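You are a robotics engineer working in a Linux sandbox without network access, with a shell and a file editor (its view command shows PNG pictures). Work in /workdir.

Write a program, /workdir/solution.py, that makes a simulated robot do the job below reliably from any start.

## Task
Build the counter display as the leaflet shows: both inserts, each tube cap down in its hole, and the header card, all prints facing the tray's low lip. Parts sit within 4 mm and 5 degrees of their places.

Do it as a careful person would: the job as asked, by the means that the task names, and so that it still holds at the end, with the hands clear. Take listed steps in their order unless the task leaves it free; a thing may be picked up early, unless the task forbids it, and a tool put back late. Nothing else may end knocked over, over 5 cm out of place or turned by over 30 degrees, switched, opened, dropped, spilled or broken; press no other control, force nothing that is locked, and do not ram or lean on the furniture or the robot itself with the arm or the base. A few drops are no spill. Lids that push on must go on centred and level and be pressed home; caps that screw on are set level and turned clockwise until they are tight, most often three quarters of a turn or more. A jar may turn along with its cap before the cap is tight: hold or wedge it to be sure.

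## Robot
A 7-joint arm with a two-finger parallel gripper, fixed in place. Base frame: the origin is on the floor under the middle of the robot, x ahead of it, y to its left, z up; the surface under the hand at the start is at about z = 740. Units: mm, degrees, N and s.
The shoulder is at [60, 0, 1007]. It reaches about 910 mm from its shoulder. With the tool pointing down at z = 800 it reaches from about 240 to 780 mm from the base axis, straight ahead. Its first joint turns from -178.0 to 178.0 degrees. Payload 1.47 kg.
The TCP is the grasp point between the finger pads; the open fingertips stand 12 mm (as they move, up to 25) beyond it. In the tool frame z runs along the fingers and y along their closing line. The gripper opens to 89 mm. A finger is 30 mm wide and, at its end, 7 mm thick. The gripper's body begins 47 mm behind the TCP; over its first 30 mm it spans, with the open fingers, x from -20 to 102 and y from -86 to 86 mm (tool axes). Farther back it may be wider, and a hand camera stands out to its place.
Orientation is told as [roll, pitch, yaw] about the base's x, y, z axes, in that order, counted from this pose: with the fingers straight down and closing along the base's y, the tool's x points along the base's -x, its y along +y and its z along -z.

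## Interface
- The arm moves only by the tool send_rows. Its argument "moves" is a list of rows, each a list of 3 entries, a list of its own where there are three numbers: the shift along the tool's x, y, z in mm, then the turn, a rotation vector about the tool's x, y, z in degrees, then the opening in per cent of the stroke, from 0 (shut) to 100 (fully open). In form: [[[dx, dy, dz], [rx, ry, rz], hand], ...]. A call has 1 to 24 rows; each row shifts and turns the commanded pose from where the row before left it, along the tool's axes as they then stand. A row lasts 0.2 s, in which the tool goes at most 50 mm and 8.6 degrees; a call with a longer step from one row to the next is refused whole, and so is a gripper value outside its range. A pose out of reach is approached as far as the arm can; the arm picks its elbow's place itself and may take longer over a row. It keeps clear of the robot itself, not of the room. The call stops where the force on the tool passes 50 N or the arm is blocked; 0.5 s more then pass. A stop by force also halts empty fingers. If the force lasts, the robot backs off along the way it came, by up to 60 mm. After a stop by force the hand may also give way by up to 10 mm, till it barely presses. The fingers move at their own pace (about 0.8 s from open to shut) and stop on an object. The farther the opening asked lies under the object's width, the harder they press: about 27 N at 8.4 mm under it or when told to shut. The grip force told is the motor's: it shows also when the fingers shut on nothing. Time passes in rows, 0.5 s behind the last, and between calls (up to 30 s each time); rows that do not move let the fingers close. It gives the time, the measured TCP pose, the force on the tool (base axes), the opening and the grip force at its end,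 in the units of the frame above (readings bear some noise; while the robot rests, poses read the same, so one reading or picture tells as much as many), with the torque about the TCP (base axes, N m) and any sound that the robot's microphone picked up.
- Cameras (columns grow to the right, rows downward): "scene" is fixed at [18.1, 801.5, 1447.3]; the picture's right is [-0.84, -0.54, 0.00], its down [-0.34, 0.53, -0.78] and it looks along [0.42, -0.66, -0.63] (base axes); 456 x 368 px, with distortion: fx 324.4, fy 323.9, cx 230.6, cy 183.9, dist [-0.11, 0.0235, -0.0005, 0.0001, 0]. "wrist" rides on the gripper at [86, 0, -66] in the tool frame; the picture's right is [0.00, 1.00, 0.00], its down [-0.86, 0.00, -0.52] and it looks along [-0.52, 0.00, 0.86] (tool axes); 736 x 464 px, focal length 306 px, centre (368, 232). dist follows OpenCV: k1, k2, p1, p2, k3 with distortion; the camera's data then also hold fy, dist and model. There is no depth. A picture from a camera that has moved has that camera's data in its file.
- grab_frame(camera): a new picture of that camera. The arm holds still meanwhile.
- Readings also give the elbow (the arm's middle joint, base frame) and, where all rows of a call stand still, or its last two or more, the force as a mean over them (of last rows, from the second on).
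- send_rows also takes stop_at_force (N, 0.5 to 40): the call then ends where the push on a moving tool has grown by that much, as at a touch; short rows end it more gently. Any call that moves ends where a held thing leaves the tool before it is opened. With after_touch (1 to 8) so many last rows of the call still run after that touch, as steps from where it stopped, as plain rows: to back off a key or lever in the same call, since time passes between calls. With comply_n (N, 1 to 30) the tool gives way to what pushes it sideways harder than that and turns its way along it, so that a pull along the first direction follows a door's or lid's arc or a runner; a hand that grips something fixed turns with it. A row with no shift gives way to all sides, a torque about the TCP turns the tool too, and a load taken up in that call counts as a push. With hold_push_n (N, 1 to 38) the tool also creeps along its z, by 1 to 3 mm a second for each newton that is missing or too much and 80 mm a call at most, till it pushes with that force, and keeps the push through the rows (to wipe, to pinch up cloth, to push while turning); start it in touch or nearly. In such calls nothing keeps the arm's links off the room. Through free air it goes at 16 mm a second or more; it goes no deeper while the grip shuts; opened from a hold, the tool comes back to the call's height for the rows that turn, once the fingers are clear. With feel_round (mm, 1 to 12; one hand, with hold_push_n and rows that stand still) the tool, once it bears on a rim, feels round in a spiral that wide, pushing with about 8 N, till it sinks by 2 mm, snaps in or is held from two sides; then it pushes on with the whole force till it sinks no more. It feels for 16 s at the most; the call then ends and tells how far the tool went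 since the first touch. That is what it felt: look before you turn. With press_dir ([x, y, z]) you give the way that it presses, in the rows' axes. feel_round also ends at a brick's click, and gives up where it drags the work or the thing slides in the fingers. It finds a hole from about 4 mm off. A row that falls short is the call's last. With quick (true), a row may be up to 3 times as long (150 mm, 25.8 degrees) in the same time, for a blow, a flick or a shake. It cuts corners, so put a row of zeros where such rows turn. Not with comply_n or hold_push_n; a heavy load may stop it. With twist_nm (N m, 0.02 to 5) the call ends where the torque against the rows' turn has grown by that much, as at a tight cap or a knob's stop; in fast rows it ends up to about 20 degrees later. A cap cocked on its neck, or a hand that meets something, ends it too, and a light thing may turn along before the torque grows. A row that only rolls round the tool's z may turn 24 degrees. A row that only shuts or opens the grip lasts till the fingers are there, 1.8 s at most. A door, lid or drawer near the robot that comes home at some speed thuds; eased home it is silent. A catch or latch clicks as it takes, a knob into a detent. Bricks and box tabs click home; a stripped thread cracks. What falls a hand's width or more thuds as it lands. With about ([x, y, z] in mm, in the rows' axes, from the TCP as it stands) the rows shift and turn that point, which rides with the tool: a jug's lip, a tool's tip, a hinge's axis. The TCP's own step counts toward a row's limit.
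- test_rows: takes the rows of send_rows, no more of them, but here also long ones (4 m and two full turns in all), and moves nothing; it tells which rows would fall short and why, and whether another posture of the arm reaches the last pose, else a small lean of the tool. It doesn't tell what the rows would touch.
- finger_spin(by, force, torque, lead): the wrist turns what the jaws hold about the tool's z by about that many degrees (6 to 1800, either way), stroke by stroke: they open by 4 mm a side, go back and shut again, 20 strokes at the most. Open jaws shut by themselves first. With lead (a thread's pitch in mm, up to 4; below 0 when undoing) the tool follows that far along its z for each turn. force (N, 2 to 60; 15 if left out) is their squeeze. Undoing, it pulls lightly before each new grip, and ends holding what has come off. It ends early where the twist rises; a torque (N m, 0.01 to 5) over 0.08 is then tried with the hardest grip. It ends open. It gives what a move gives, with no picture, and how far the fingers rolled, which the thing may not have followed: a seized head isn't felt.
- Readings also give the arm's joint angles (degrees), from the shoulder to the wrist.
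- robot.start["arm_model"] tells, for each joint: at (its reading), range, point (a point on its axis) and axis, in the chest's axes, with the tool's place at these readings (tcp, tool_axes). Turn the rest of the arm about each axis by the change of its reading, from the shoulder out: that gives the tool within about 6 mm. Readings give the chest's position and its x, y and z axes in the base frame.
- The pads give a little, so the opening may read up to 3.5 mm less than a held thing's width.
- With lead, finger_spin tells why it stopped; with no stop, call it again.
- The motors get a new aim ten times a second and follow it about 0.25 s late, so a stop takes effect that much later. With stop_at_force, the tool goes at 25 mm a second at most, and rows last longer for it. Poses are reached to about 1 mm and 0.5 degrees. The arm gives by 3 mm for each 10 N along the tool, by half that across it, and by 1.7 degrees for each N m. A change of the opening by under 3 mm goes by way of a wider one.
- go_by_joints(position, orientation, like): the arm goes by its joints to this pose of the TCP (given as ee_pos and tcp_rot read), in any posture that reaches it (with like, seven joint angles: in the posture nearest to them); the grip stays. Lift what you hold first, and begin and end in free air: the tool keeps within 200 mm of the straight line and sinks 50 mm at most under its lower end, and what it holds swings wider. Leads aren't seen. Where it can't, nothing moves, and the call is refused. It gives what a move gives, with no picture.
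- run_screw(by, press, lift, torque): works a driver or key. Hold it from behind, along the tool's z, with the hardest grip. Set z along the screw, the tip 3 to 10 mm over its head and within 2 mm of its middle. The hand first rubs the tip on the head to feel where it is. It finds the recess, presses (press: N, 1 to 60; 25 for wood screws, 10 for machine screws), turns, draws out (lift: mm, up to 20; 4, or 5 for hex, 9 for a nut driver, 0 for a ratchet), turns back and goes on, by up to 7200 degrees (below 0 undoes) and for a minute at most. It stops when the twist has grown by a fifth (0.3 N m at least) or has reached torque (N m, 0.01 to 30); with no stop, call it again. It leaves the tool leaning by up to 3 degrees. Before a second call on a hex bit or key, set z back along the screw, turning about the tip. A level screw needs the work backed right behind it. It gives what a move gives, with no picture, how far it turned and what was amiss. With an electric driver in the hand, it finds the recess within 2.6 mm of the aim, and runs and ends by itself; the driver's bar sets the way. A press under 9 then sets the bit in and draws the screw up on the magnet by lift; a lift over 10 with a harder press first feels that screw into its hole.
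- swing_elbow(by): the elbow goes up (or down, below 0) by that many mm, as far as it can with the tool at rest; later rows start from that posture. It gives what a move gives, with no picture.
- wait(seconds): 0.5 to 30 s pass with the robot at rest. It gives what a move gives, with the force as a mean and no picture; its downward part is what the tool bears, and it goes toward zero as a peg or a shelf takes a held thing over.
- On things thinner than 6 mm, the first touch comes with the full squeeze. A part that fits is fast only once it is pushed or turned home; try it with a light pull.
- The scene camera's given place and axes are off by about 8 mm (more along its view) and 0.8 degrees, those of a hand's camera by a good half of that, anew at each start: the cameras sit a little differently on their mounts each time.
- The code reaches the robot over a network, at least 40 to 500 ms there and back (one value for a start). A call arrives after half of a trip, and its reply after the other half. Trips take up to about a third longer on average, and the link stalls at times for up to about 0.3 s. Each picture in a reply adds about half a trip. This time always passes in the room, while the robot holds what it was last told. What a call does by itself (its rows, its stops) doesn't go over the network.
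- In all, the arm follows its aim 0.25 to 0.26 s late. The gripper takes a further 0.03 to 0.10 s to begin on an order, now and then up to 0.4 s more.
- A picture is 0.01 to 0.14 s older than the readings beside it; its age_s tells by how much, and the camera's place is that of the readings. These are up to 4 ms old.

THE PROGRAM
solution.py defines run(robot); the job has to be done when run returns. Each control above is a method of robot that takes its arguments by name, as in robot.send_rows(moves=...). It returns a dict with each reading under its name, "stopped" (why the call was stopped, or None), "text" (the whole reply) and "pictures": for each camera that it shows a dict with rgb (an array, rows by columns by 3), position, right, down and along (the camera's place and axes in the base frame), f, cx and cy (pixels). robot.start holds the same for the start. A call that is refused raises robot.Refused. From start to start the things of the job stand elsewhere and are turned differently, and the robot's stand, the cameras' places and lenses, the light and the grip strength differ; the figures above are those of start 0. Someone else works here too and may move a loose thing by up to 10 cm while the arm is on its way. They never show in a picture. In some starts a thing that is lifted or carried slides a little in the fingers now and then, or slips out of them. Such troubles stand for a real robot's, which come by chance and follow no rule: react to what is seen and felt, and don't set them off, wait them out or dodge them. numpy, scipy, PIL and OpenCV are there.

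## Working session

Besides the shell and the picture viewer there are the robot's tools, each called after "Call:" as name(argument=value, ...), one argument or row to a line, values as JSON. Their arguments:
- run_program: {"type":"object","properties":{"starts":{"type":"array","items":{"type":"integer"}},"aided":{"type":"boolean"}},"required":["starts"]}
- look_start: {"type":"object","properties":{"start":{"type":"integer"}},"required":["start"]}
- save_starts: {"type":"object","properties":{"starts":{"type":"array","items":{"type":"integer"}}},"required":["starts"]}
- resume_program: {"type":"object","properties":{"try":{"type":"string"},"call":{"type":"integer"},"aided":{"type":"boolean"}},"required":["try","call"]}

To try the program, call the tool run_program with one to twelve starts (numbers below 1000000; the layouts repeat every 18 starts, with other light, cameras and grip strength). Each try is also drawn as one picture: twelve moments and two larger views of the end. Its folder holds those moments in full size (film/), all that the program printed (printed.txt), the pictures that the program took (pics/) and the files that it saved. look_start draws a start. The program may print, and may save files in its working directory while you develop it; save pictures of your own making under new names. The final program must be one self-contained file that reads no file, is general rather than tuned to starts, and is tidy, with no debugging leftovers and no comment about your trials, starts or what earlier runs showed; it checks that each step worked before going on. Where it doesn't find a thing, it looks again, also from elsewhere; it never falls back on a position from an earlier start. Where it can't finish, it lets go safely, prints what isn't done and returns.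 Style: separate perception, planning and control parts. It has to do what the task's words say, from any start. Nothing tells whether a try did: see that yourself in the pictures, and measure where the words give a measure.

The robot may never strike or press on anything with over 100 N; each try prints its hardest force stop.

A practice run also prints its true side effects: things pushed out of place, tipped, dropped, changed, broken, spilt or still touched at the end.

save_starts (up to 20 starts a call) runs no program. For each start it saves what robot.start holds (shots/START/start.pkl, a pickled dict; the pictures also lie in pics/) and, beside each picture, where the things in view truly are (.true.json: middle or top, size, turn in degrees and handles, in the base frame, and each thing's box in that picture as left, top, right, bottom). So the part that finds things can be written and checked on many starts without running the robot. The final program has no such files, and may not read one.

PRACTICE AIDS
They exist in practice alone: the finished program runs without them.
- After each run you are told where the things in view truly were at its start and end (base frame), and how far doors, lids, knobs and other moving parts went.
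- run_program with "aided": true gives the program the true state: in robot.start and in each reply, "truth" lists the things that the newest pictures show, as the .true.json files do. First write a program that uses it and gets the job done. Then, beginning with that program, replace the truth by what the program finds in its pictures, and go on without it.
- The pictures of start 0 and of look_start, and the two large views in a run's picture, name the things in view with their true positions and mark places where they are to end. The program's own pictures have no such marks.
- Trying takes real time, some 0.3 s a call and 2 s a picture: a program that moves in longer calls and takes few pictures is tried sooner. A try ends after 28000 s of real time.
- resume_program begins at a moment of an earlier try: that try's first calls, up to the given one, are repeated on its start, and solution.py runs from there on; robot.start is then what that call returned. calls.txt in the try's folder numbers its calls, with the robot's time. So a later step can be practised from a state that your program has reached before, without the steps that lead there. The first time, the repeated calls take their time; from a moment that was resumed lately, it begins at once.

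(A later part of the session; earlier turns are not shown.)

```bash
cd /workdir && cat dev/src/c_see.py
```

```text
# ======================================================================================
# Perception
# ======================================================================================

# How far a fit may move a thing: shifts along, then turns about, its level axes or those of the pinch.
ON_TABLE = np.array([30, 30, 0, 0, 0, 15.0])
LEANING = np.array([3, 3, 0, 2, 0, 1.0])
ASKEW = np.array([30, 30, 15, 20, 20, 20.0])
BETWEEN_PADS = np.array([10, 1, 10, 1, 10, 0.5])
DANGLING = np.array([5, 0.2, 0.15, 2, 1.2, 0])
GRIPPED = np.array([3, 0.15, 0, 2, 0, 0.1])
HANGING = np.array([0.25, 0.15, 8, 2, 3, 0.1])
NESTED = np.array([1, 1, 0, 0, 0, 0.5])
IN_SLOT = np.array([1.5, 1, 0, 2, 0, 0.5])
MOUNT_SPREAD = np.array([6, 6, 12, 0.8, 0.8, 0.8])
SPOTS_ASKEW = 1500


def colour_maps(rgb, grey):
    """For each named colour, how well each pixel shows it (0 to 1), judged against the table's grey."""
    red, green, blue = np.moveaxis(np.log((rgb + 6) / (grey + 6)), -1, 0)
    hue = np.degrees(np.arctan2(blue - green, red - green))
    strength, light = np.hypot(blue - green, red - green), green

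    def tint(low, high, least):
        return ramp(hue, low - 4, low + 4) * ramp(hue, high + 4, high - 4) * ramp(strength, 0.7 * least, 1.3 * least)

    plain = ramp(strength, 0.14, 0.08)
    maps = {"plain": plain * ramp(light, -1.2, -0.9), "coloured": 1 - plain,
            "white": plain * ramp(light, 0.15, 0.3), "cap": ramp(strength, 0.34, 0.24) * ramp(light, -0.9, -0.6),
            "table": plain * ramp(light, 0.38, 0.24) * ramp(light, -1.2, -0.9),
            "paper": ramp(strength, 0.2, 0.14) * ramp(light, 0.1, 0.24),
            "pale": ramp(strength, 0.3, 0.22) * ramp(light, 0.05, 0.25),
            "brown": tint(-56, -15, 0.17) * ramp(light, -0.1, -0.3),
            "card": tint(-62, -20, 0.09) * ramp(light, 0.2, 0.0),
            "tan": tint(-74, -46, 0.24),
            "pink": tint(-22, 30, 0.13), "green": tint(-170, -98, 0.13), "blue": tint(105, 165, 0.3),
            "cream": tint(-92, -44, 0.09),
            "board": tint(-95, -35, 0.08) * ramp(strength, 0.36, 0.28) * ramp(light, -0.7, -0.5),
            "black": ramp(light, -0.8, -1.0) * ramp(strength, 0.3, 0.2)}
    maps.update({"cream print": np.maximum(maps["cream"], maps["brown"]), "pink print": maps["pink"],
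                 "green print": maps["green"], "cream": maps["cream"] * ramp(strength, 0.44, 0.35)})
    maps["bright tan"] = maps["tan"] * ramp(light, -0.2, 0.0)
    maps["lit board"] = np.maximum(maps["board"], maps["pale"])
    maps["part"] = np.maximum(maps["coloured"], maps["white"])
    maps["print"] = np.maximum(maps["card"], maps["pale"])
    return {name: (255 * values).astype(np.uint8) for name, values in maps.items()}


class View:
    """One picture of the wrist camera, taken at a pose of the tool."""

    def __init__(self, picture, tool, eye):
        self.eye, self.given = eye, tool @ eye.given
        self.focal, self.centre = picture["f"], np.array([picture["cx"], picture["cy"]]) - 0.5
        self.rgb = cv2.GaussianBlur(np.asarray(picture["rgb"], np.float32), (0, 0), 0.6)
        self.maps = colour_maps(cv2.GaussianBlur(self.rgb, (0, 0), 0.7), self._table_grey())
        self.open = ~self._hand()

    @property
    def pose(self):
        return self.given @ self.eye.mount

    def project(self, points, pose=None):
        """The pixels of some points; those that are not in front of the lens fall far outside."""
        pose = self.pose if pose is None else pose
        seen = (points - pose[:3, 3]) @ pose[:3, :3]
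        ahead = seen[..., 2:] > 15
        return np.where(ahead, seen[..., :2] / np.where(ahead, seen[..., 2:], 1) * self.focal + self.centre, -1e4)

    def lookup(self, image, pixels):
        """The values of an image at the nearest pixels, zero outside it."""
        height, width = image.shape[:2]
        column, row = np.moveaxis(np.rint(pixels).astype(int), -1, 0)
        inside = (column > 1) & (column < width - 2) & (row > 1) & (row < height - 2)
        return image[row * inside, column * inside] * inside

    def colours(self, pixels):
        return cv2.remap(self.rgb, pixels.astype(np.float32), None, cv2.INTER_LINEAR, borderMode=cv2.BORDER_REPLICATE)

    def hides(self, things, points):
        """Which points lie behind or in any of the things, or close to the outline of a held one."""
        into, half = solids(things)
        half = half + np.reshape([1.5 * (thing.rest == "held") for thing in things for _ in thing.shape.boxes], (-1, 1))
        start, end = placed(into, self.pose[None, :3, 3]), placed(into, points)
        along = end - start + 1e-9
        low, high = (-half[:, None] - start) / along, (half[:, None] - start) / along
        enters, leaves = np.minimum(low, high).max(-1), np.maximum(low, high).min(-1)
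        return ((enters < leaves) & (enters < 0.995) & (leaves > 0)).any(0)

    def cover(self, thing):
        """Takes a thing's outline out of the part of the picture that is looked at."""
        corners = thing.shape.corners
        spokes = np.linspace(corners, corners.mean(0), 12).reshape(-1, 3)
        pixels = self.project(placed(thing.pose, spokes))
        pixels = pixels[pixels[:, 0] > -1e4]
        if len(pixels) > 2:
            mask = np.zeros(self.open.shape, np.uint8)
            cv2.fillConvexPoly(mask, cv2.convexHull(pixels.astype(np.int32)), 1)
            self.open = self.open & (cv2.dilate(mask, np.ones((5, 5), np.uint8)) == 0)

    def _table_grey(self):
        """The table's colour in this picture: the commonest one near the last known."""
        pixels = self.project(lattice(range(400, 780, 6), range(-330, 560, 6), [self.eye.table]))
        pixels = pixels[self.lookup(np.ones(self.rgb.shape[:2], bool), pixels)]
        if len(pixels) > 150:
            seen = np.log(self.colours(pixels[:, None])[:, 0] + 6)
            seen = seen[seen[:, 1] > np.log(55)]
            grey = np.median(seen, 0) if self.eye.grey is None else np.log(self.eye.grey + 6)
            for spread in (0.14, 0.08, 0.06):
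                off = seen - grey
                alike = seen[(np.ptp(off, axis=1) < spread) & (np.abs(off[:, 1]) < 0.3)]
                if len(alike) > 60:
                    grey = np.median(alike, 0)
            if self.eye.grey is None:
                self.eye.grey = np.exp(grey) - 6
            return (np.exp(grey) - 6).astype(np.float32)
        return np.float32([120, 120, 120] if self.eye.grey is None else self.eye.grey)

    def _hand(self):
        black = (self.maps["black"] > 128).astype(np.uint8)
        black[:int(self.centre[1]) + 25] = 0
        black = cv2.morphologyEx(black, cv2.MORPH_OPEN, np.ones((7, 7), np.uint8))
        black = cv2.morphologyEx(black, cv2.MORPH_CLOSE, np.ones((9, 9), np.uint8))
        return cv2.dilate(black, np.ones((9, 9), np.uint8)) > 0


@dataclass
class Edges:
    """Points of a thing, in its own axes, with the edges found for them in one view."""
    view: View
    points: np.ndarray
    normals: np.ndarray
    pixels: np.ndarray
    sought: int

    def misfit(self, pose, camera=None):
        return ((self.view.project(placed(pose, self.points), camera) - self.pixels) * self.normals).sum(1)


def silhouette(view, thing):
    """Points along a thing's outline in a view, with the outward normals there."""
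    points, normals, hulls = [], [], []
    for corners in thing.shape.pieces:
        pixels = view.project(placed(thing.pose, corners))
        if pixels.min() <= -1e4:
            return np.zeros((0, 3)), np.zeros((0, 2))
        first = cv2.convexHull(pixels.astype(np.float32), returnPoints=False)[:, 0]
        second = np.roll(first, -1)
        sides = pixels[second] - pixels[first]
        outward = unit(sides[:, ::-1] * (1, -1))
        outward *= np.sign((outward * (pixels[first] - pixels[first].mean(0))).sum(1, keepdims=True))
        ends = np.r_[0, np.cumsum(np.minimum(np.linalg.norm(sides, axis=1), 300))]
        side, share = np.divmod(np.interp(np.arange(1, ends[-1], 3), ends, np.arange(len(ends))), 1)
        side = side.astype(int)
        points.append(corners[first[side]] + share[:, None] * (corners[second[side]] - corners[first[side]]))
        normals.append(outward[side])
        hulls.append((outward, (outward * pixels[first]).sum(1)))
    points, normals = np.vstack(points), np.vstack(normals)
    pixels = view.project(placed(thing.pose, points))
    outer = np.all([(pixels @ outward.T - levels).max(1) > -0.15 for outward, levels in hulls], axis=0)
    return points[outer], normals[outer]


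def rim_line(view, thing, rim):
    """The points of a rim that face the camera, with the normals that lead away from its colour."""
    pixels, ahead, outside = (view.project(placed(thing.pose, rim.points + step))
                              for step in (0, np.cross(rim.outward, rim.facing), rim.outward))
    normals = unit((ahead - pixels)[:, ::-1] * (1, -1))
    normals *= np.sign(((outside - pixels) * normals).sum(1, keepdims=True))
    seen = ((placed(inverse(thing.pose), view.pose[None, :3, 3]) - rim.points) * rim.facing).sum(1) > 0
    return rim.points[seen], normals[seen]


def find_edges(view, thing, line, colour, reach, blockers, beyond=None):
    """Seeks, along each normal of a line, the strongest step from a colour to another, or to a darker or paler one."""
    points, normals = line
    world = placed(thing.pose, points)
    pixels = view.project(world)
    free = view.lookup(view.open, pixels) & ~view.hides(blockers, world)
    points, normals, pixels = points[free], normals[free], pixels[free]
    if not len(points):
        return Edges(view, points, normals, pixels, 0)
    offsets = np.arange(-reach, reach + 0.01, 0.25)
    along = lambda extra: pixels[:, None] + normals[:, None] * (offsets[None, :, None] + extra)
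    step = np.linalg.norm(view.colours(along(0.9)) - view.colours(along(-0.9)), axis=-1)
    inner, outer = (view.lookup(view.maps[colour], along(extra)).astype(int) for extra in (-2.2, 2.2))
    ends = outer < inner - 80
    if beyond == "darker":
        ends |= view.colours(along(2.2)).sum(-1) < 0.82 * view.colours(along(-2.2)).sum(-1)
    elif beyond == "paler":
        ends |= view.colours(along(2.2)).min(-1) > 1.18 * view.colours(along(-2.2)).min(-1)
    peak = (step >= np.roll(step, 1, 1)) & (step >= np.roll(step, -1, 1)) & (np.abs(offsets) < reach)
    merit = step * (peak & ends & (inner > 110) & view.lookup(view.open, along(2.2))) * (1 - 0.3 * np.abs(offsets) / reach)
    best, rows = merit.argmax(1).clip(1, len(offsets) - 2), np.arange(len(points))
    before, here, after = (step[rows, best + k] for k in (-1, 0, 1))
    offset = offsets[best] + 0.125 * (after - before) / np.maximum(2 * here - before - after, 1e-3)
    found = merit[rows, best] > 9
    return Edges(view, points[found], normals[found], (pixels + normals * offset[:, None])[found], len(points))


def edges_of(view, thing, reach, blockers):
    """The edges of a thing in a view. Those that lie in shadow or against a like colour are left out."""
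    shape, facing = thing.shape, -unit(view.pose[:3, 3] - thing.middle) @ thing.pose[:3, 1]
    (points, normals), rims = silhouette(view, thing), shape.rims
    wanted, colour = np.full(len(points), thing.rest in shape.rests), shape.colour
    if thing.kind == "card":
        wanted[:] = facing > 0.2
        rims = [rim for rim in rims if abs(facing) < 0.06 or (abs(facing) < 0.35 and rim.outward[1] * facing >= 0)]
        blockers = [*blockers, block_of(thing)] if thing.rest == "upright" else blockers
    elif thing.is_tube:
        dangling = thing.rest == "held" and abs(facing) < 0.2
        wanted = (thing.rest in ("lying", "askew")) | ((points[:, 2] > CAP_HEIGHT) & (not dangling))
        rims = rims if dangling else rims[:1]
        colour = thing.kind.replace("tube", "print") if thing.rest in ("upright", "wedged") else colour
    lines = [((points[wanted], normals[wanted]), colour, "darker" if thing.is_tube else None)]
    lines += [(rim_line(view, thing, rim), rim.colour, rim.beyond) for rim in rims]
    return [find_edges(view, thing, line, colour, reach, blockers, beyond) for line, colour, beyond in lines if len(line[0])]


def joint_edges(view, thing, reach, blockers):
    """The edges of a thing and of the inserts that ride in it, all as points of the thing."""
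    group = [thing, *[rider.at(thing.pose @ rider.pose) for rider in thing.riders]]
    return [replace(found, points=placed(inverse(thing.pose) @ part.pose, found.points))
            for part in group if part is thing or part.kind in INSERT_HEIGHTS
            for found in edges_of(view, part, reach, [*blockers, *[other for other in group if other is not part]])]


def adjusted(misfit, values, spread, scale):
    """The values, expected within a spread around zero, that make the misfits small; outliers count for little."""
    errors = misfit(values)
    slopes = np.stack([(misfit(values + 0.01 * step) - errors) / 0.01 for step in np.eye(len(values))], axis=1)
    change = np.zeros(len(values))
    for _ in range(8):
        weighted = slopes.T / (1 + ((errors + slopes @ change) / scale) ** 2)
        change = -np.linalg.solve(weighted @ slopes + np.diag(spread ** -2.0), weighted @ errors + values / spread ** 2)
    return values + change


@dataclass
class Fit:
    """A thing at a fitted pose, with how many of its edges were found there, and their share of those in view."""
    thing: Thing
    count: int
    share: float


def nudged(thing, twist, pivot=None):
    """A thing's pose after a twist in the axes of a pivot, by default the level ones at its origin."""
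    pivot = frame(thing.pose[:3, 3], heading(thing.pose)) if pivot is None else pivot
    return pivot @ twisted(twist) @ inverse(pivot) @ thing.pose


class Eye:
    """Finds things in views. Learns how the camera really sits on the hand and how high the table is."""

    def __init__(self, picture, tool):
        camera = frame(picture["position"])
        camera[:3, :3] = Rotation.from_matrix(np.transpose([picture["right"], picture["down"], picture["along"]])).as_matrix()
        self.given, self.mount = inverse(tool) @ camera, np.eye(4)
        self.table = TABLE_HEIGHT
        self.grey = None

    @staticmethod
    def likeness(views, patches, poses):
        """For each pose, how well the views show the patches (0 to 1); unseen patches count for little."""
        total = np.zeros(len(poses))
        for patch in patches:
            world = placed(poses, patch.points)
            shown, seen = np.zeros(world.shape[:2]), np.zeros(world.shape[:2])
            for view in views:
                pixels = view.project(world)
                weight = view.lookup(view.open, pixels).astype(float)
                if patch.facing is not None:
                    sight = unit(view.pose[:3, 3] - world)
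                    weight *= ramp((sight * (poses[:, :3, :3] @ patch.facing)[:, None]).sum(-1), 0.08, 0.3)
                shown += weight * view.lookup(view.maps[patch.colour], pixels) / 255
                seen += weight
            share = (shown if patch.shown else seen - shown) / np.maximum(seen, 1e-6)
            trust = np.minimum(seen, 1)
            total += np.log(0.02 + 0.98 * ((share * trust).sum(1) + 0.1) / (trust.sum(1) + 0.3))
        return np.exp(total / len(patches))

    def shows(self, views, thing):
        """How well the views show a thing at its pose; a tube may lie on either face."""
        poses = [thing.pose, thing.pose @ frame(yaw=180)] if thing.is_tube else [thing.pose]
        return self.likeness(views, thing.shape.rests[thing.rest].patches, np.array(poses)).max()

    def misses(self, view, thing, others):
        """Whether a view shows the whole place of a thing that rests on the table, and the thing is not there."""
        if thing.rest not in ("lying", "upright"):
            return False
        points = placed(thing.pose, thing.shape.rests[thing.rest].patches[1].points)
        sight = view.pose[:3, 3] - thing.middle
        if np.linalg.norm(sight) > 520 or unit(sight) @ (-thing.pose[:3, 1] if thing.kind == "card" else (0, 0, 1)) < 0.45:
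            return False
        clear = view.lookup(view.open, view.project(points)) & ~view.hides(others, points)
        return clear.all() and self.shows([view], thing) < 0.35

    def search(self, views, kind, rest, spots, count=1):
        """The likeliest poses of a kind of thing near some spots, as (likeness, thing)."""
        shape = SHAPES[kind]
        way = shape.rests[rest]

        def posed(places):
            poses = np.tile(np.eye(4), (len(places), 1, 1))
            poses[:, :3, :3] = Rotation.from_euler("xyz", places[:, 3:], degrees=True).as_matrix()
            poses[:, :3, 3] = places[:, :3]
            return poses @ way.pose

        def rated(places, patches):
            parts = np.array_split(places, len(places) // 20000 + 1) if len(places) else []
            return np.concatenate([[]] + [self.likeness(views, patches, posed(part)) for part in parts])

        spots = np.vstack([spots + height * UP for height in way.heights])
        scores = rated(np.c_[spots, np.tile((0, 0, -90), (len(spots), 1))], way.patches[:1])
        best = np.argsort(-scores)[:SPOTS_ASKEW if rest == "askew" else None]
        spots = spots[best[scores[best] > 0.4]]
        turns = lattice(way.rolls, way.pitches, way.yaws)
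        places = np.c_[np.repeat(spots, len(turns), 0), np.tile(turns, (len(spots), 1))]
        places = places[rated(places, way.patches[1:2]) > 0.5]
        scores, found = rated(places, way.patches), []
        steps = [shape.grain] * 2 + [span.step * (len(span) > 1) for span in (way.heights, way.rolls, way.pitches, way.yaws)]
        around = np.random.default_rng(0).uniform(-0.7, 0.7, (400, 6)) * steps
        while len(found) < count and scores.max(initial=0) > 0.3:
            near = places[scores.argmax()] + around
            fine = rated(near, way.patches)
            thing = Thing(kind, posed(near[fine >= fine.max() - 0.01].mean(0, keepdims=True))[0], rest)
            found.append((fine.max(), thing))
            middles = placed(inverse(thing.pose) @ posed(places), shape.middle[None])[:, 0]
            scores[(np.abs(middles - shape.middle) < np.ptp(shape.corners, axis=0) / 2 + 12).all(1)] = 0
        return sorted(found, key=lambda entry: -entry[0])

    def fit(self, views, thing, freedom=ON_TABLE, blockers=(), reaches=(7, 4, 2, 2), pivot=None):
        """Moves a thing till its edges lie on those in the views."""
        axes = np.eye(6)[freedom > 0]
        values, moved = np.zeros(len(axes)), thing
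        for reach in reaches:
            edges = [found for view in views for found in joint_edges(view, moved, reach, blockers)]

            def misfit(trial):
                pose = nudged(thing, trial @ axes, pivot)
                return np.concatenate([[]] + [found.misfit(pose) for found in edges])

            values = adjusted(misfit, values, axes @ freedom, max(0.5, reach / 4))
            moved = thing.at(nudged(thing, values @ axes, pivot))
        count = sum((np.abs(found.misfit(moved.pose)) < 1).sum() for found in edges)
        return Fit(moved, count, count / max(20, sum(found.sought for found in edges)))

    def best_fit(self, view, thing, freedom, starts, blockers=(), pivot=None):
        """Of the fits that begin at some twists away from a thing's pose, the one that explains most edges."""
        fits = [self.fit([view], thing.at(nudged(thing, np.array(start, float), pivot)), freedom, blockers,
                         (12, 7, 4, 2, 2), pivot) for start in starts]
        return max(fits, key=lambda fit: (fit.share > thing.shape.sure, fit.count))

    def steady_fit(self, view, thing, freedom, starts, blockers):
        """The fit of a thing that has most likely stayed where it was; a far one has to explain clearly more edges."""
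        near = self.fit([view], thing, freedom, blockers, (4, 2, 2))
        far = self.best_fit(view, thing, freedom, starts, blockers)
        return far if far.count > 1.2 * near.count else near

    def calibrate(self, views, things, blockers=(), reaches=(6, 4, 2, 2)):
        """Fits the camera's mount and the places of some things on the table to the views, all at once."""
        spread = np.r_[MOUNT_SPREAD, np.tile(ON_TABLE[[0, 1, 5]], len(things))]

        def posed(trial):
            return [nudged(thing, np.r_[x, y, 0, 0, 0, yaw]) for thing, (x, y, yaw) in zip(things, trial[6:].reshape(-1, 3))]

        for reach in reaches:
            pairs = [(thing, found) for thing in things for view in views
                     for found in edges_of(view, thing, reach, [other for other in blockers if other is not thing])]

            def misfit(trial):
                cameras = {view: view.given @ twisted(trial) for view in views}
                poses = dict(zip(things, posed(trial)))
                return np.concatenate([[]] + [found.misfit(poses[thing], cameras[found.view]) for thing, found in pairs])

            start = np.r_[twist_between(np.eye(4), self.mount), np.zeros(3 * len(things))]
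            values = adjusted(misfit, start, spread, max(0.5, reach / 4))
            for thing, pose in zip(things, posed(values)):
                thing.pose = pose
            self.mount = twisted(values)
```

```bash
cd /workdir && cat dev/src/d_stock.py dev/src/f_control.py
```

```text
WORK_AREA = ((200, 1050), (-560, 780))
LIKELY, SUPPORTED, FEW_EDGES = 0.62, 0.3, 22
OFF_TABLE = ("askew", "wedged")
PARTS = collections.Counter(["card", "tray", *INSERT_HEIGHTS, *[colour + " tube" for row in TUBE_ROWS.values() for colour in row]])


def area_around(point, radius):
    return [(value - radius, value + radius) for value in point[:2]]


def table_spots(eye, kind, area):
    """The spots at which a kind of thing is sought in an area (x range, y range) of the table."""
    return lattice(*[np.arange(*span, SHAPES[kind].grain) for span in area], [eye.table])


def insert_spots(things, xs, ys):
    """Spots on the tops of the inserts among some things."""
    return [placed(thing.pose, lattice(xs, ys, [INSERT_HEIGHTS[thing.kind]])) for thing in things if thing.kind in INSERT_HEIGHTS]


def resting_spots(eye, kind, rest, area, others):
    """Where a thing may rest. A tube may also stand on an insert, or be wedged in one of its holes."""
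    if rest == "wedged":
        return np.vstack(insert_spots(others, HOLE_XS, [0]))
    perched = rest == "upright" and kind.endswith("tube")
    return np.vstack([table_spots(eye, kind, area), *insert_spots(others if perched else [], range(-90, 91, 5), range(-25, 26, 5))])


def masked(views, things):
    """Copies of some views in which the things are not looked at."""
    copies = [copy.copy(view) for view in views]
    for view, thing in itertools.product(copies, things):
        view.cover(thing)
    return copies


def resting_freedom(thing):
    return ASKEW if thing.rest in OFF_TABLE else LEANING if thing.kind == "card" else ON_TABLE


def first_guesses(thing):
    """The twists from which a thing is fitted: the card may lean either way, and a loose insert's holes look alike."""
    if thing.kind == "card":
        return [(0, 0, 0, lean, 0, 0) for lean in (0, 2, -2)]
    loose_insert = thing.kind in INSERT_HEIGHTS and thing.rest != "built"
    return [(holes * HOLE_PITCH, 0, 0, 0, 0, 0) for holes in ((0, 1, -1) if loose_insert else (0,))]


def variants(thing):
    """The poses that a thing's colours don't tell apart."""
    return [thing, thing.at(thing.pose @ frame(yaw=180))] if thing.kind == "tray" else [thing]


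def print_side(views, tube, others):
    """1 if the views show a tube's dark label on the side that its pose tells, -1 if on the other, 0 if they don't tell."""
    votes = 0
    for view in views:
        side = -unit(view.pose[:3, 3] - tube.middle) @ tube.pose[:3, 1]
        points = placed(tube.pose, tube_face(np.linspace(-8, 8, 9), (41, 32, 83, 90)) * (1, np.sign(side), 1))
        pixels = view.project(points)
        if abs(side) > 0.5 and view.lookup(view.open, pixels).all() and not view.hides(others, points).any():
            label, beyond = view.colours(pixels[:, None]).sum(-1).reshape(-1, 2).T
            contrast = np.median(label / np.maximum(beyond, 1))
            votes += np.sign(side) * (1 if contrast < 0.72 else -1 if contrast > 0.84 else 0)
    return np.sign(votes)


def fills_hole(view, tube):
    """Whether a tube is in the hole in which it should stand. An empty hole is far darker than the insert's top, and no greener."""
    rings = (circle(radius, (0, 0, HOLE_DEPTH)) for radius in (HOLE_RADIUS / 3, HOLE_RADIUS + 6))
    hole, top = (np.median(view.colours(view.project(placed(tube.pose, ring))[:, None])[:, 0], 0) for ring in rings)
    red, green, _ = (hole + 6) / (top + 6)
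    return hole.sum() > 0.58 * top.sum() or green > 1.04 * red


def sightings(eye, views, kind, area, others, rests, count=1):
    """Up to count things of a kind that rest in an area, best first; others are known and not sought.

    It takes views from several sides to find a thing that rests askew, or a tube that is wedged in a hole.
    Such a tube counts as upright.
    """
    others = [other for other in others if other.kind not in ("block", "obstacle")]
    rated = []
    for rest in rests:
        aloft = rest in OFF_TABLE or (rest == "upright" and kind.endswith("tube"))
        clear = masked(views, [other for other in others if not aloft or other.kind in (kind, "leaflet", "card")])
        for likeness, rough in eye.search(clear, kind, rest, resting_spots(eye, kind, rest, area, others), count + 3):
            for variant in variants(rough) if likeness > LIKELY else []:
                fit = eye.fit(clear, variant, resting_freedom(variant), others, (10, 7, 4, 2, 2) if aloft else (7, 4, 2, 2))
                likeness = eye.shows(clear, fit.thing)
                if likeness > LIKELY and fit.count > FEW_EDGES and fit.share * (likeness if rough.is_tube else 1) > SUPPORTED:
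                    rated.append((likeness * fit.share * (0.85 if aloft else 1), fit.thing))
    found = []
    for _, thing in sorted(rated, key=lambda entry: -entry[0]):
        if len(found) < count and all(np.linalg.norm(thing.middle - other.middle) > 22 for other in found + others):
            reversed_tube = thing.is_tube and print_side(views, thing, others) < 0
            found.append(thing.at(thing.pose @ frame(yaw=180 * reversed_tube), "upright" if thing.rest == "wedged" else None))
    return found


def stock_of(eye, views):
    """Finds everything on the table in the first views, and roughly the camera's mount with it."""

    def roughly(kind, seen, count=1, rest="upright"):
        found = eye.search(seen, kind, rest, table_spots(eye, kind, WORK_AREA), count)
        return [thing for likeness, thing in found if likeness > LIKELY]

    clear = masked(views, roughly("leaflet", views) + roughly("card", views))
    large = roughly("tray", clear) + roughly("tall insert", clear, 2)
    tubes = [tube for kind, count in PARTS.items() if "lying" in SHAPES[kind].rests
             for tube in roughly(kind, masked(clear, large), count, "lying")]
    eye.calibrate(clear, tubes, reaches=(12, 9, 6, 4, 2))
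    things = roughly("leaflet", views) + roughly("tin", views)
    for kind, count in PARTS.items():
        things += sightings(eye, views, kind, WORK_AREA, things, [next(iter(SHAPES[kind].rests))], count)
    return things + [block_of(thing) for thing in things if thing.kind == "card"]


# ======================================================================================
# Control
# ======================================================================================

TOOL_AT_ZERO = np.diag([-1.0, 1, -1, 1])
ROW_SHIFT, ROW_TURN, ROWS_PER_CALL = 42.0, 7.5, 24
TOUCH = 4.0


class Trouble(Exception):
    """A step did not go as planned."""


class Bump(Trouble):
    """The arm was stopped on a way that was taken to be free."""


class Unfinished(Exception):
    """The job can't go on."""


class Arm:
    """Moves the tool and the fingers, and checks that they get there."""

    def __init__(self, robot):
        self.robot, self.reading = robot, robot.start
        self.aim, self.opening = self.pose, min(self.width, STROKE)

    @property
    def pose(self):
        roll, pitch, yaw = self.reading["tcp_rot"]
        return frame(self.reading["ee_pos"], yaw, pitch, roll) @ TOOL_AT_ZERO

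    @property
    def joints(self):
        return np.array(self.reading["joint angles"], float)

    @property
    def width(self):
        return self.reading["width"]

    def rest(self):
        """Lets the arm come to rest, and gives the mean upward force on the tool."""
        self.reading = self.robot.wait(seconds=0.5)
        return self.reading["wrist_force"][2]

    def picture(self):
        self.rest()
        return self.robot.grab_frame(camera="wrist")["pictures"]["wrist"]

    def grip(self, opening):
        opening = float(np.clip(opening, 0, STROKE))
        if abs(opening - self.opening) > 0.5:
            self.opening = opening
            self._send([self.aim])

    def glide(self, goal):
        """Goes straight to a pose through free air."""
        if not self._send(self._line(goal, ROW_SHIFT / 2)):
            raise Bump("the arm was stopped")

    def probe(self, goal, step=5.0, force=TOUCH):
        """Goes straight and slowly to a pose, or till the tool touches something. Gives the distance left."""
        self._send(self._line(goal, step), stop_at_force=force)
        return apart(self.pose, goal)[0] if self.reading["stopped"] or apart(self.pose, goal)[0] > 5 else 0.0

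    def drag(self, way):
        """Goes along a level way while the fingers press lightly on what is under them."""
        self._send(self._line(shifted(self.aim, way), 6), hold_push_n=TOUCH)
        self.aim = self.pose

    def follow(self, kinematics, route):
        """Leads the tool along the way that it takes when the joints go evenly from posture to posture."""
        poses = []
        for start, end in zip(route, route[1:]):
            marks = kinematics.forward(np.linspace(start, end, 13))[0]
            pace = max(max(shift / ROW_SHIFT, turn / ROW_TURN) for shift, turn in map(apart, marks, marks[1:]))
            count = int(12 * pace) + 1
            shares = np.r_[0.3, np.arange(1, count), count - 0.3, count] / count
            poses += list(kinematics.forward(start + shares[:, None] * (end - start))[0])
        if not self._send([*self._line(poses[0], ROW_SHIFT), *poses[1:]]):
            raise Bump("the arm was stopped")
        self.settle(poses[-1], route[-1])

    def settle(self, goal, like=None):
        """Goes by the joints, which is more exact than by rows, to a pose that is near or in wide free air."""
        angles = Rotation.from_matrix((goal @ TOOL_AT_ZERO)[:3, :3]).as_euler("xyz", degrees=True)
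        try:
            self.reading = self.robot.go_by_joints(position=goal[:3, 3].tolist(), orientation=angles.tolist(),
                                                   like=(self.joints if like is None else like).tolist())
        except self.robot.Refused:
            self.glide(goal)
            return
        self.aim = self.pose if self.reading["stopped"] else goal
        if self.reading["stopped"]:
            raise Bump("the arm was stopped")

    def pinpoint(self, goal, mark, within):
        """Settles at a pose till a mark that rides with the tool is within some distances, along its x and y, of its place.

        The distances grow a little with each try. Gives the mean upward force there.
        """
        riding, correction = inverse(goal) @ mark, np.zeros(3)
        for slack in np.linspace(1, 2.2, 13):
            self.settle(shifted(goal, correction))
            force = self.rest()
            error = (mark - self.pose @ riding)[:3, 3]
            if (np.abs(error @ mark[:3, :2]) < np.multiply(within, slack)).all():
                break
            correction += 0.6 * error
        return force

    def _line(self, goal, step):
        twist = twist_between(self.aim, goal)
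        count = int(max(np.linalg.norm(twist[:3]) / step, np.linalg.norm(twist[3:]) / ROW_TURN)) + 1
        return [self.aim @ twisted(twist * share / count) for share in range(1, count + 1)]

    def _send(self, poses, **options):
        """Sends the rows that lead through some poses. Tells whether the tool got to the last."""
        for first in range(0, len(poses), ROWS_PER_CALL):
            part = [self.aim, *poses[first:first + ROWS_PER_CALL]]
            rows = [[step[:3].tolist(), step[3:].tolist(), 100 * self.opening / STROKE]
                    for step in map(twist_between, part, part[1:])]
            self.reading = self.robot.send_rows(moves=rows, **options)
            distance, angle = apart(self.pose, part[-1])
            if self.reading["stopped"] or distance > 8 or angle > 3:
                self.aim = self.pose
                return False
            self.aim = part[-1]
        return True
```

```bash
cd /workdir && sed -n 1,330p dev/src/e_plan.py
```

```text
# ======================================================================================
# Planning
# ======================================================================================

FINGERS_DOWN = np.diag([1.0, -1, -1, 1])
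CAMERA_AT, CAMERA_SLANT = np.array([86.0, 0, -66]), 31.0
FINGER_HALF_WIDTH, STROKE = 15.0, 89.0
TRAVEL_MARGIN, TABLE_MARGIN, DRAG = 16.0, 24.0, 50.0
CARD_TIP = 3.0


def hand(at, yaw, tilt=0.0):
    """A tool pose with the camera on the side of the azimuth yaw; tilt swings the fingers away from that side."""
    return frame(at, yaw, tilt) @ FINGERS_DOWN


def fingertip(width):
    """How far the fingertips stand beyond the TCP at an opening."""
    return np.sqrt(55 ** 2 - (width / 2 - 8.84) ** 2) - 30.04


def hand_balls(width):
    """Balls (x, y, z, radius) in the tool's axes that cover the hand."""
    tip, pad = fingertip(width), width / 2
    finger = [*[(x, pad + y, tip - z, 0) for x in both(FINGER_HALF_WIDTH) for y in (0, 7) for z in (0, 11)],
              *[(x, pad + 3.5, tip - z, 3.5) for x in (-8, 0, 8) for z in (3.5, 11)],
              *[(x, pad + 6.5, tip - z, 7) for x in both(9) for z in (22, 33)],
              *[(x, pad + 12, tip - 45, 12) for x in both(8)], (0, pad + 25, tip - 63, 20), (0, pad / 2 + 36, -77, 23),
              (0, 18, -102, 40), (-49, 15, -100, 18), (-49, 15, -128, 18)]
    body = [(0, 0, -135, 45), (95, 0, -76, 30), (60, 0, -88, 27), (55, 0, -125, 27),
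            (0, 0, -175, 48), (0, 0, -215, 52), (0, 0, -250, 55)]
    return np.r_[finger, np.multiply(finger, (1, -1, 1, 1)), body]


def part_balls(thing):
    """Balls (x, y, z, radius) in a part's axes that mark out its surface."""
    if thing.is_tube:
        heights = np.linspace(CAP_RADIUS, TUBE_LENGTH - 2, 8)
        return np.r_[[(side * (x - r), 0, z, r + 0.5) for x, r, z in zip(*tube_section(heights), heights) for side in (-1, 1)],
                     np.c_[circle(CAP_RADIUS, (0, 0, 0), 6), np.zeros(6)]]
    low, high = thing.shape.corners.min(0), thing.shape.corners.max(0)
    points = lattice(*[np.linspace(a, b, int((b - a) / 18) + 2) if b - a > 5 else [0] for a, b in zip(low, high)])
    return np.c_[points, np.full(len(points), CARD_THICKNESS / 2 * (thing.kind == "card"))]


def gaps(points, boxes):
    """The distance from each point to the nearest box; below zero inside one."""
    into, half = boxes
    flat = points.reshape(-1, 3)
    low, high = flat.min(0), flat.max(0)
    near = np.linalg.norm(np.maximum(np.abs(placed(into, (low + high)[None] / 2)[:, 0]) - half, 0), axis=1)
    near = near < np.linalg.norm(high - low) / 2 + 130
    beyond = np.abs(placed(into[near], flat)) - half[near, None]
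    distance = np.linalg.norm(np.maximum(beyond, 0), axis=-1) + np.minimum(beyond.max(-1), 0)
    return distance.min(0, initial=130).reshape(points.shape[:-1])


class Kinematics:
    """The arm's joints, with the elbow up and the third joint at zero wherever a posture is chosen."""

    POINTS = np.array([(0, 0, 0), (0, 0, 0), (0, 0, 293), (52.5, 0, 293), (-25, 0, 635.5), (-25, 0, 635.5),
                       (-101, 0, 732.5)])
    TOOL = frame((-101, 0, 882.3), yaw=180)
    WRIST_HOUSING = POINTS[5] + [(0, -38, 0), (0, -38, -55), (0, -20, -110)]
    LOW = np.array([-165, -108, -1, 30, -150, 12, -166])
    HIGH = np.array([165, 110, 1, 168, 150, 165, 166])
    SWEEP = np.array([10, 10, 6, 8, 5, 5, 2.5])

    def __init__(self, shoulder):
        self.shoulder = np.asarray(shoulder, float)

    def forward(self, joints):
        """The tool poses, and the middles of balls that cover the forearm, for rows of joint angles."""
        joints = np.radians(np.atleast_2d(joints))
        chain, links = frame(self.shoulder), []
        for index, point in enumerate(self.POINTS):
            links.append(chain)
            a, b = (0, 1) if index % 2 == 0 else (2, 0)
            turn = np.tile(np.eye(4), (len(joints), 1, 1))
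            turn[:, a, a] = turn[:, b, b] = np.cos(joints[:, index])
            turn[:, b, a] = np.sin(joints[:, index])
            turn[:, a, b] = -turn[:, b, a]
            turn[:, :3, 3] = point - turn[:, :3, :3] @ point
            chain = chain @ turn
        elbow, wrist = (placed(links[index], self.POINTS[index, None]) for index in (3, 5))
        forearm = elbow + np.linspace(0.4, 1, 4)[:, None] * (wrist - elbow)
        return chain @ self.TOOL, np.concatenate([forearm, placed(links[5], self.WRIST_HOUSING)], axis=1)

    def posture(self, pose, like=None):
        """Joint angles that reach a pose, nearest to some others; None where there are none."""
        last = np.radians(np.arange(-168, 169, 1.5))
        cos, sin = np.cos(last)[:, None], np.sin(last)[:, None]
        along = pose[:3, 2]
        offset, hinge = sin * pose[:3, 1] - cos * pose[:3, 0], -sin * pose[:3, 0] - cos * pose[:3, 1]
        wrist = pose[:3, 3] - 246.8 * along + 76 * offset - self.shoulder
        upper, fore = np.hypot(52.5, 293), np.hypot(77.5, 342.5)
        upper_slant, fore_slant = np.arctan2(52.5, 293), np.arctan2(77.5, 342.5)
        stretch = ((wrist ** 2).sum(1) - upper ** 2 - fore ** 2) / (2 * upper * fore)
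        bend = np.arccos(np.clip(stretch, -1, 1))
        base = np.arctan2(wrist[:, 1], wrist[:, 0])
        lift = (np.arctan2(np.hypot(wrist[:, 0], wrist[:, 1]), wrist[:, 2]) - upper_slant
                - np.arctan2(fore * np.sin(bend), upper + fore * np.cos(bend)))
        elbow = bend + upper_slant + fore_slant
        forearm = np.c_[np.sin(lift + elbow) * np.cos(base), np.sin(lift + elbow) * np.sin(base), np.cos(lift + elbow)]
        side = np.c_[-np.sin(base), np.cos(base), 0 * base]
        roll = np.arctan2(-(hinge * np.cross(side, forearm)).sum(1), (hinge * side).sum(1))
        pitch = np.arctan2(-(offset * forearm).sum(1), forearm @ along)
        angles = np.degrees(np.c_[base, lift, 0 * base, elbow, roll, pitch, last])
        skew = (forearm * hinge).sum(1)
        found = [angles[i] + skew[i] / (skew[i] - skew[i + 1]) * wrapped(angles[i + 1] - angles[i])
                 for i in np.nonzero((skew[:-1] < 0) != (skew[1:] < 0))[0]]
        found = [joints for joints in found if (joints >= self.LOW).all() and (joints <= self.HIGH).all()]
        like = np.array([0, 0, 0, 90, 0, 90, 0]) if like is None else like
        return min(found, key=lambda joints: self.travel(joints, like), default=None)

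    def travel(self, start, end):
        """About how far the hand sweeps between two postures."""
        return np.linalg.norm((np.asarray(start) - end) * self.SWEEP, axis=-1)

    def between(self, start, end, step):
        return np.linspace(start, end, int(self.travel(start, end) / step) + 2)

    def azimuth(self, point):
        return np.degrees(np.arctan2(*(point[:2] - self.shoulder[:2])[::-1]))

    def outward(self, point):
        return unit((point - self.shoulder) * (1, 1, 0))


class Space:
    """The free room for the arm with one opening and one load among some things."""

    def __init__(self, kinematics, table, things, width, load=None, hold=None):
        self.kinematics, self.table = kinematics, table
        base = frame(kinematics.shoulder * (1, 1, 0) + (0, 0, 900))
        into, half = solids(things)
        self.boxes = np.r_[into, [inverse(base)]], np.r_[half, [(70, 70, 170)]]
        self.balls = hand_balls(width)
        if load is not None:
            balls = part_balls(load)
            self.balls = np.r_[self.balls, np.c_[placed(hold, balls[:, :3]), balls[:, 3]]]

    def clearance(self, joints, table_margin=0.0):
        """For rows of joint angles, the least distance to the things or to a level over the table."""
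        poses, forearm = self.kinematics.forward(joints)
        points = np.concatenate([placed(poses, self.balls[:, :3]), forearm], axis=1)
        radii = np.r_[self.balls[:, 3], np.full(forearm.shape[1], 60)]
        return (np.minimum(gaps(points, self.boxes), points[..., 2] - self.table - table_margin) - radii).min(1)

    def route(self, start, goal):
        """Postures that lead freely and low from one to another, or None.

        Short legs are seldom blocked, so a way of short legs is sought first, and then its corners are cut.
        """
        ends = np.array([start, goal])
        path = self._shortest(ends, TRAVEL_MARGIN)
        for margin, extra in ((TRAVEL_MARGIN, 0), (TRAVEL_MARGIN, 150), (TRAVEL_MARGIN / 2, 300)) if path is None else ():
            path = self._shortest(np.array([*ends, *self._vias(start, goal, extra)]), margin, power=2)
            if path is not None:
                return self._shortest(np.r_[ends, path[1:-1]], margin)
        return path

    def _vias(self, start, goal, extra):
        """Postures above and nearer than the direct way, and some more at random around it."""
        kinematics, chance = self.kinematics, np.random.default_rng(extra)
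        swings = (0, 1, 0, 0, 0, 0, 0) * np.array([[4], [8], [13]]) if extra else []
        vias = [start + share * (goal - start) - swing for share in (0, 0.5, 1) for swing in swings]
        offsets = [(share, back, 0, up) for share in (0, 0.33, 0.67, 1) for back in (0, 70, 160)
                   for up in (0, 25, 55, 95, 140, 200, 270)]
        offsets += list(chance.uniform((0, -120, -150, 0), (1, 220, 150, 220), (extra, 4)))
        for share, back, aside, up in offsets:
            joints = start + share * (goal - start)
            pose = kinematics.forward(joints)[0][0]
            out = kinematics.outward(pose[:3, 3])
            via = kinematics.posture(shifted(pose, np.cross((0, 0, 1), out) * aside - out * back + (0, 0, up)), joints)
            if via is not None:
                vias += [via] + [np.r_[via[:6], end[6]] for end in (start, goal) if abs(end[6] - via[6]) > 30]
        return vias

    def _shortest(self, nodes, margin, power=1):
        """The shortest free way from the first node to the second; the margin may taper toward both."""
        kinematics = self.kinematics
        ends = kinematics.forward(nodes[:2])[0][:, :3, 3]
        tight = self.clearance(nodes[:2], TABLE_MARGIN) - 2

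        def free(joints):
            away = np.linalg.norm(kinematics.forward(joints)[0][:, None, :3, 3] - ends, axis=-1)
            taper = np.minimum(tight + 0.5 * away, np.maximum(tight, 0) + 0.08 * away)
            return self.clearance(joints, TABLE_MARGIN) >= np.minimum(margin, taper.min(1))

        nodes = nodes[np.r_[True, True, free(nodes)[2:]]]
        heights = kinematics.forward(nodes)[0][:, 2, 3]
        costs = (kinematics.travel(nodes[:, None], nodes[None]) + 60 + 0.4 * np.abs(heights[:, None] - heights)) ** power
        checked = set()
        for _ in range(600):
            before = dijkstra(costs, indices=1, return_predecessors=True)[1]
            path = [0]
            while path[-1] > 1 or len(path) == 1:
                path.append(before[path[-1]])
            if path[-1] < 0:
                return None
            legs = list(zip(path, path[1:]))
            blocked = [(a, b) for a, b in legs if (a, b) not in checked and not free(kinematics.between(nodes[a], nodes[b], 16)).all()]
            if not blocked:
                return nodes[path]
            checked.update(legs)
            for a, b in blocked:
                costs[a, b] = costs[b, a] = 0
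        return None


@dataclass
class Grasp:
    """How the hand takes a part: by its "top", by its "flanks", or "anyhow".

    hold is the part's pose in the tool's axes; the pads align a thin part with them.
    first_hold is what it was before the part slid.
    """
    pose: np.ndarray
    hold: np.ndarray
    width: float
    opening: float
    release: float
    cost: float
    style: str = "top"

    def __post_init__(self):
        self.first_hold = self.hold


@dataclass
class Station:
    """A tool pose at a part, and the pose before it from which a straight line leads there."""
    pose: np.ndarray
    way: np.ndarray
    before: np.ndarray
    cost: float


@dataclass
class Move:
    """The way of a part from where it rests, its origin, to a target."""
    thing: Thing
    origin: Thing
    grasp: Grasp
    pick: Station
    target: Thing
    put: Station

    @property
    def cost(self):
        return self.grasp.cost + self.pick.cost + self.put.cost


def top_grasp(thing, side, along, tilt, lean, depth, widths, cost):
    """A grasp over the top of an upright part, across its thickness.

    side: the azimuth of the camera in the part's axes; along: how far toward it the fingers are;
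    tilt: within the part's plane; lean: out of it; widths: the part's, before taking, after letting go
    """
    pinch = frame((0, 0, thing.shape.corners[:, 2].max() - depth), side) @ frame((along, 0, 0))
    tool = hand((0, 0, 0), 0, tilt) @ frame((0, 0, -fingertip(widths[0])))
    leaning = pinch @ frame(roll=lean) @ tool
    cost += 0.4 * abs(along) + 1.5 * abs(tilt) + 6 * abs(lean)
    return Grasp(thing.pose @ leaning, inverse(leaning if thing.kind in INSERT_HEIGHTS else pinch @ tool), *widths, cost)


def insert_grasps(insert, firm):
    """Grasps of an insert; the firm ones are upright, near the middle and shallow enough for the tray."""

    def widths(lean):
        width = INSERT_WIDTH + 0.22 * abs(lean)
        return width, width + 17, width + 13

    depth = 17 if insert.kind == "tall insert" else 11
    if firm:
        return [top_grasp(insert, side, along, 0, 0, depth, widths(0), 0) for side in (0, 180) for along in (0, 20, -20, 40, -40)]
    return [top_grasp(insert, side, along, tilt, lean, 15, widths(lean), 0) for side in (0, 180)
            for along in (0, 30, -30, 60, -60) for tilt in (0, 20, -20, 35, -35) for lean in (0, 6, -6, 12, -12, 18, -18)]


def leading_corner(hold):
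    """The held card's lower corner on the camera's side, in the tool's axes; its x points out of the card's end."""
    return hold @ frame(yaw=180 * (hold[0, 0] < 0)) @ frame((CARD_WIDTH / 2, 0, 0))


def tipped(pose, hold, angle):
    """A tool pose turned about the held card's leading corner, so that the other corner rises."""
    corner = leading_corner(hold)
    return pose @ corner @ frame(pitch=angle) @ inverse(corner)


def card_grasps(card):
    """Grasps of the card; those from which the camera sees the near edge from top to bottom come first."""
    widths = (CARD_THICKNESS, 30, 22)
    grasps = [top_grasp(card, side, along, tilt, lean, 22, widths, 0) for side in (0, 180) for along in (25, 45, 65, 0, -30, -60)
              for tilt in (0, 8, -8, 15, -15, 30, -30, 45, -45) for lean in range(-15, 16, 3)]
    for grasp in grasps:
        corner = leading_corner(grasp.hold)
        sight = corner[:3, 3] - CAMERA_AT
        grasp.cost += 60 * (sight @ corner[:3, 0] > -12 or sight[0] > 0.05 * sight[2])
    return grasps


def crimp_grasps(tube, best_side):
    return [top_grasp(tube, side, 0, tilt, 0, 16, (5, 30, 22), 80 * (side != best_side))
            for side in (0, 180) for tilt in (0, 12, -12)]


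def flank_grasp(tube, table, side, tilt, along, lean, cost):
    """A grasp of a lying tube by its flanks, with the fingers' lowest corner just over the table.

    side: 0 puts the camera over the crimp; along: how far from the tube's middle toward the crimp;
    tilt: over the tube's axis; lean: across it
    """
    axis = tube.pose[:3, 2]
    level = frame((*tube.middle[:2], table + 1.5), np.degrees(np.arctan2(axis[1], axis[0])))
    width = 2 * tube_section(TUBE_LENGTH / 2 + along)[0]
    opening = width + (12 if lean else 16)
    heel = np.copysign(FINGER_HALF_WIDTH, tilt)
    reach = FINGER_HALF_WIDTH * (1 if side == 0 else -1) - heel
    pose = (level @ frame((along, 0, 0), side)
            @ frame((-reach * np.cos(np.radians(tilt)), 0, (opening / 2 + 7) * np.sin(np.radians(abs(lean)))), roll=lean)
            @ hand((0, 0, 0), 0, tilt) @ frame((-heel, 0, -fingertip(width))))
    return Grasp(pose, inverse(pose) @ tube.pose, width, opening, opening + 4, cost, "flanks")


def raising_grasps(tube, table):
    """Grasps from which a lying tube can be stood on its cap: the hand leans over the crimp."""
    return [flank_grasp(tube, table, 0, tilt, along, 0, 1.5 * (27 - tilt) + along)
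```

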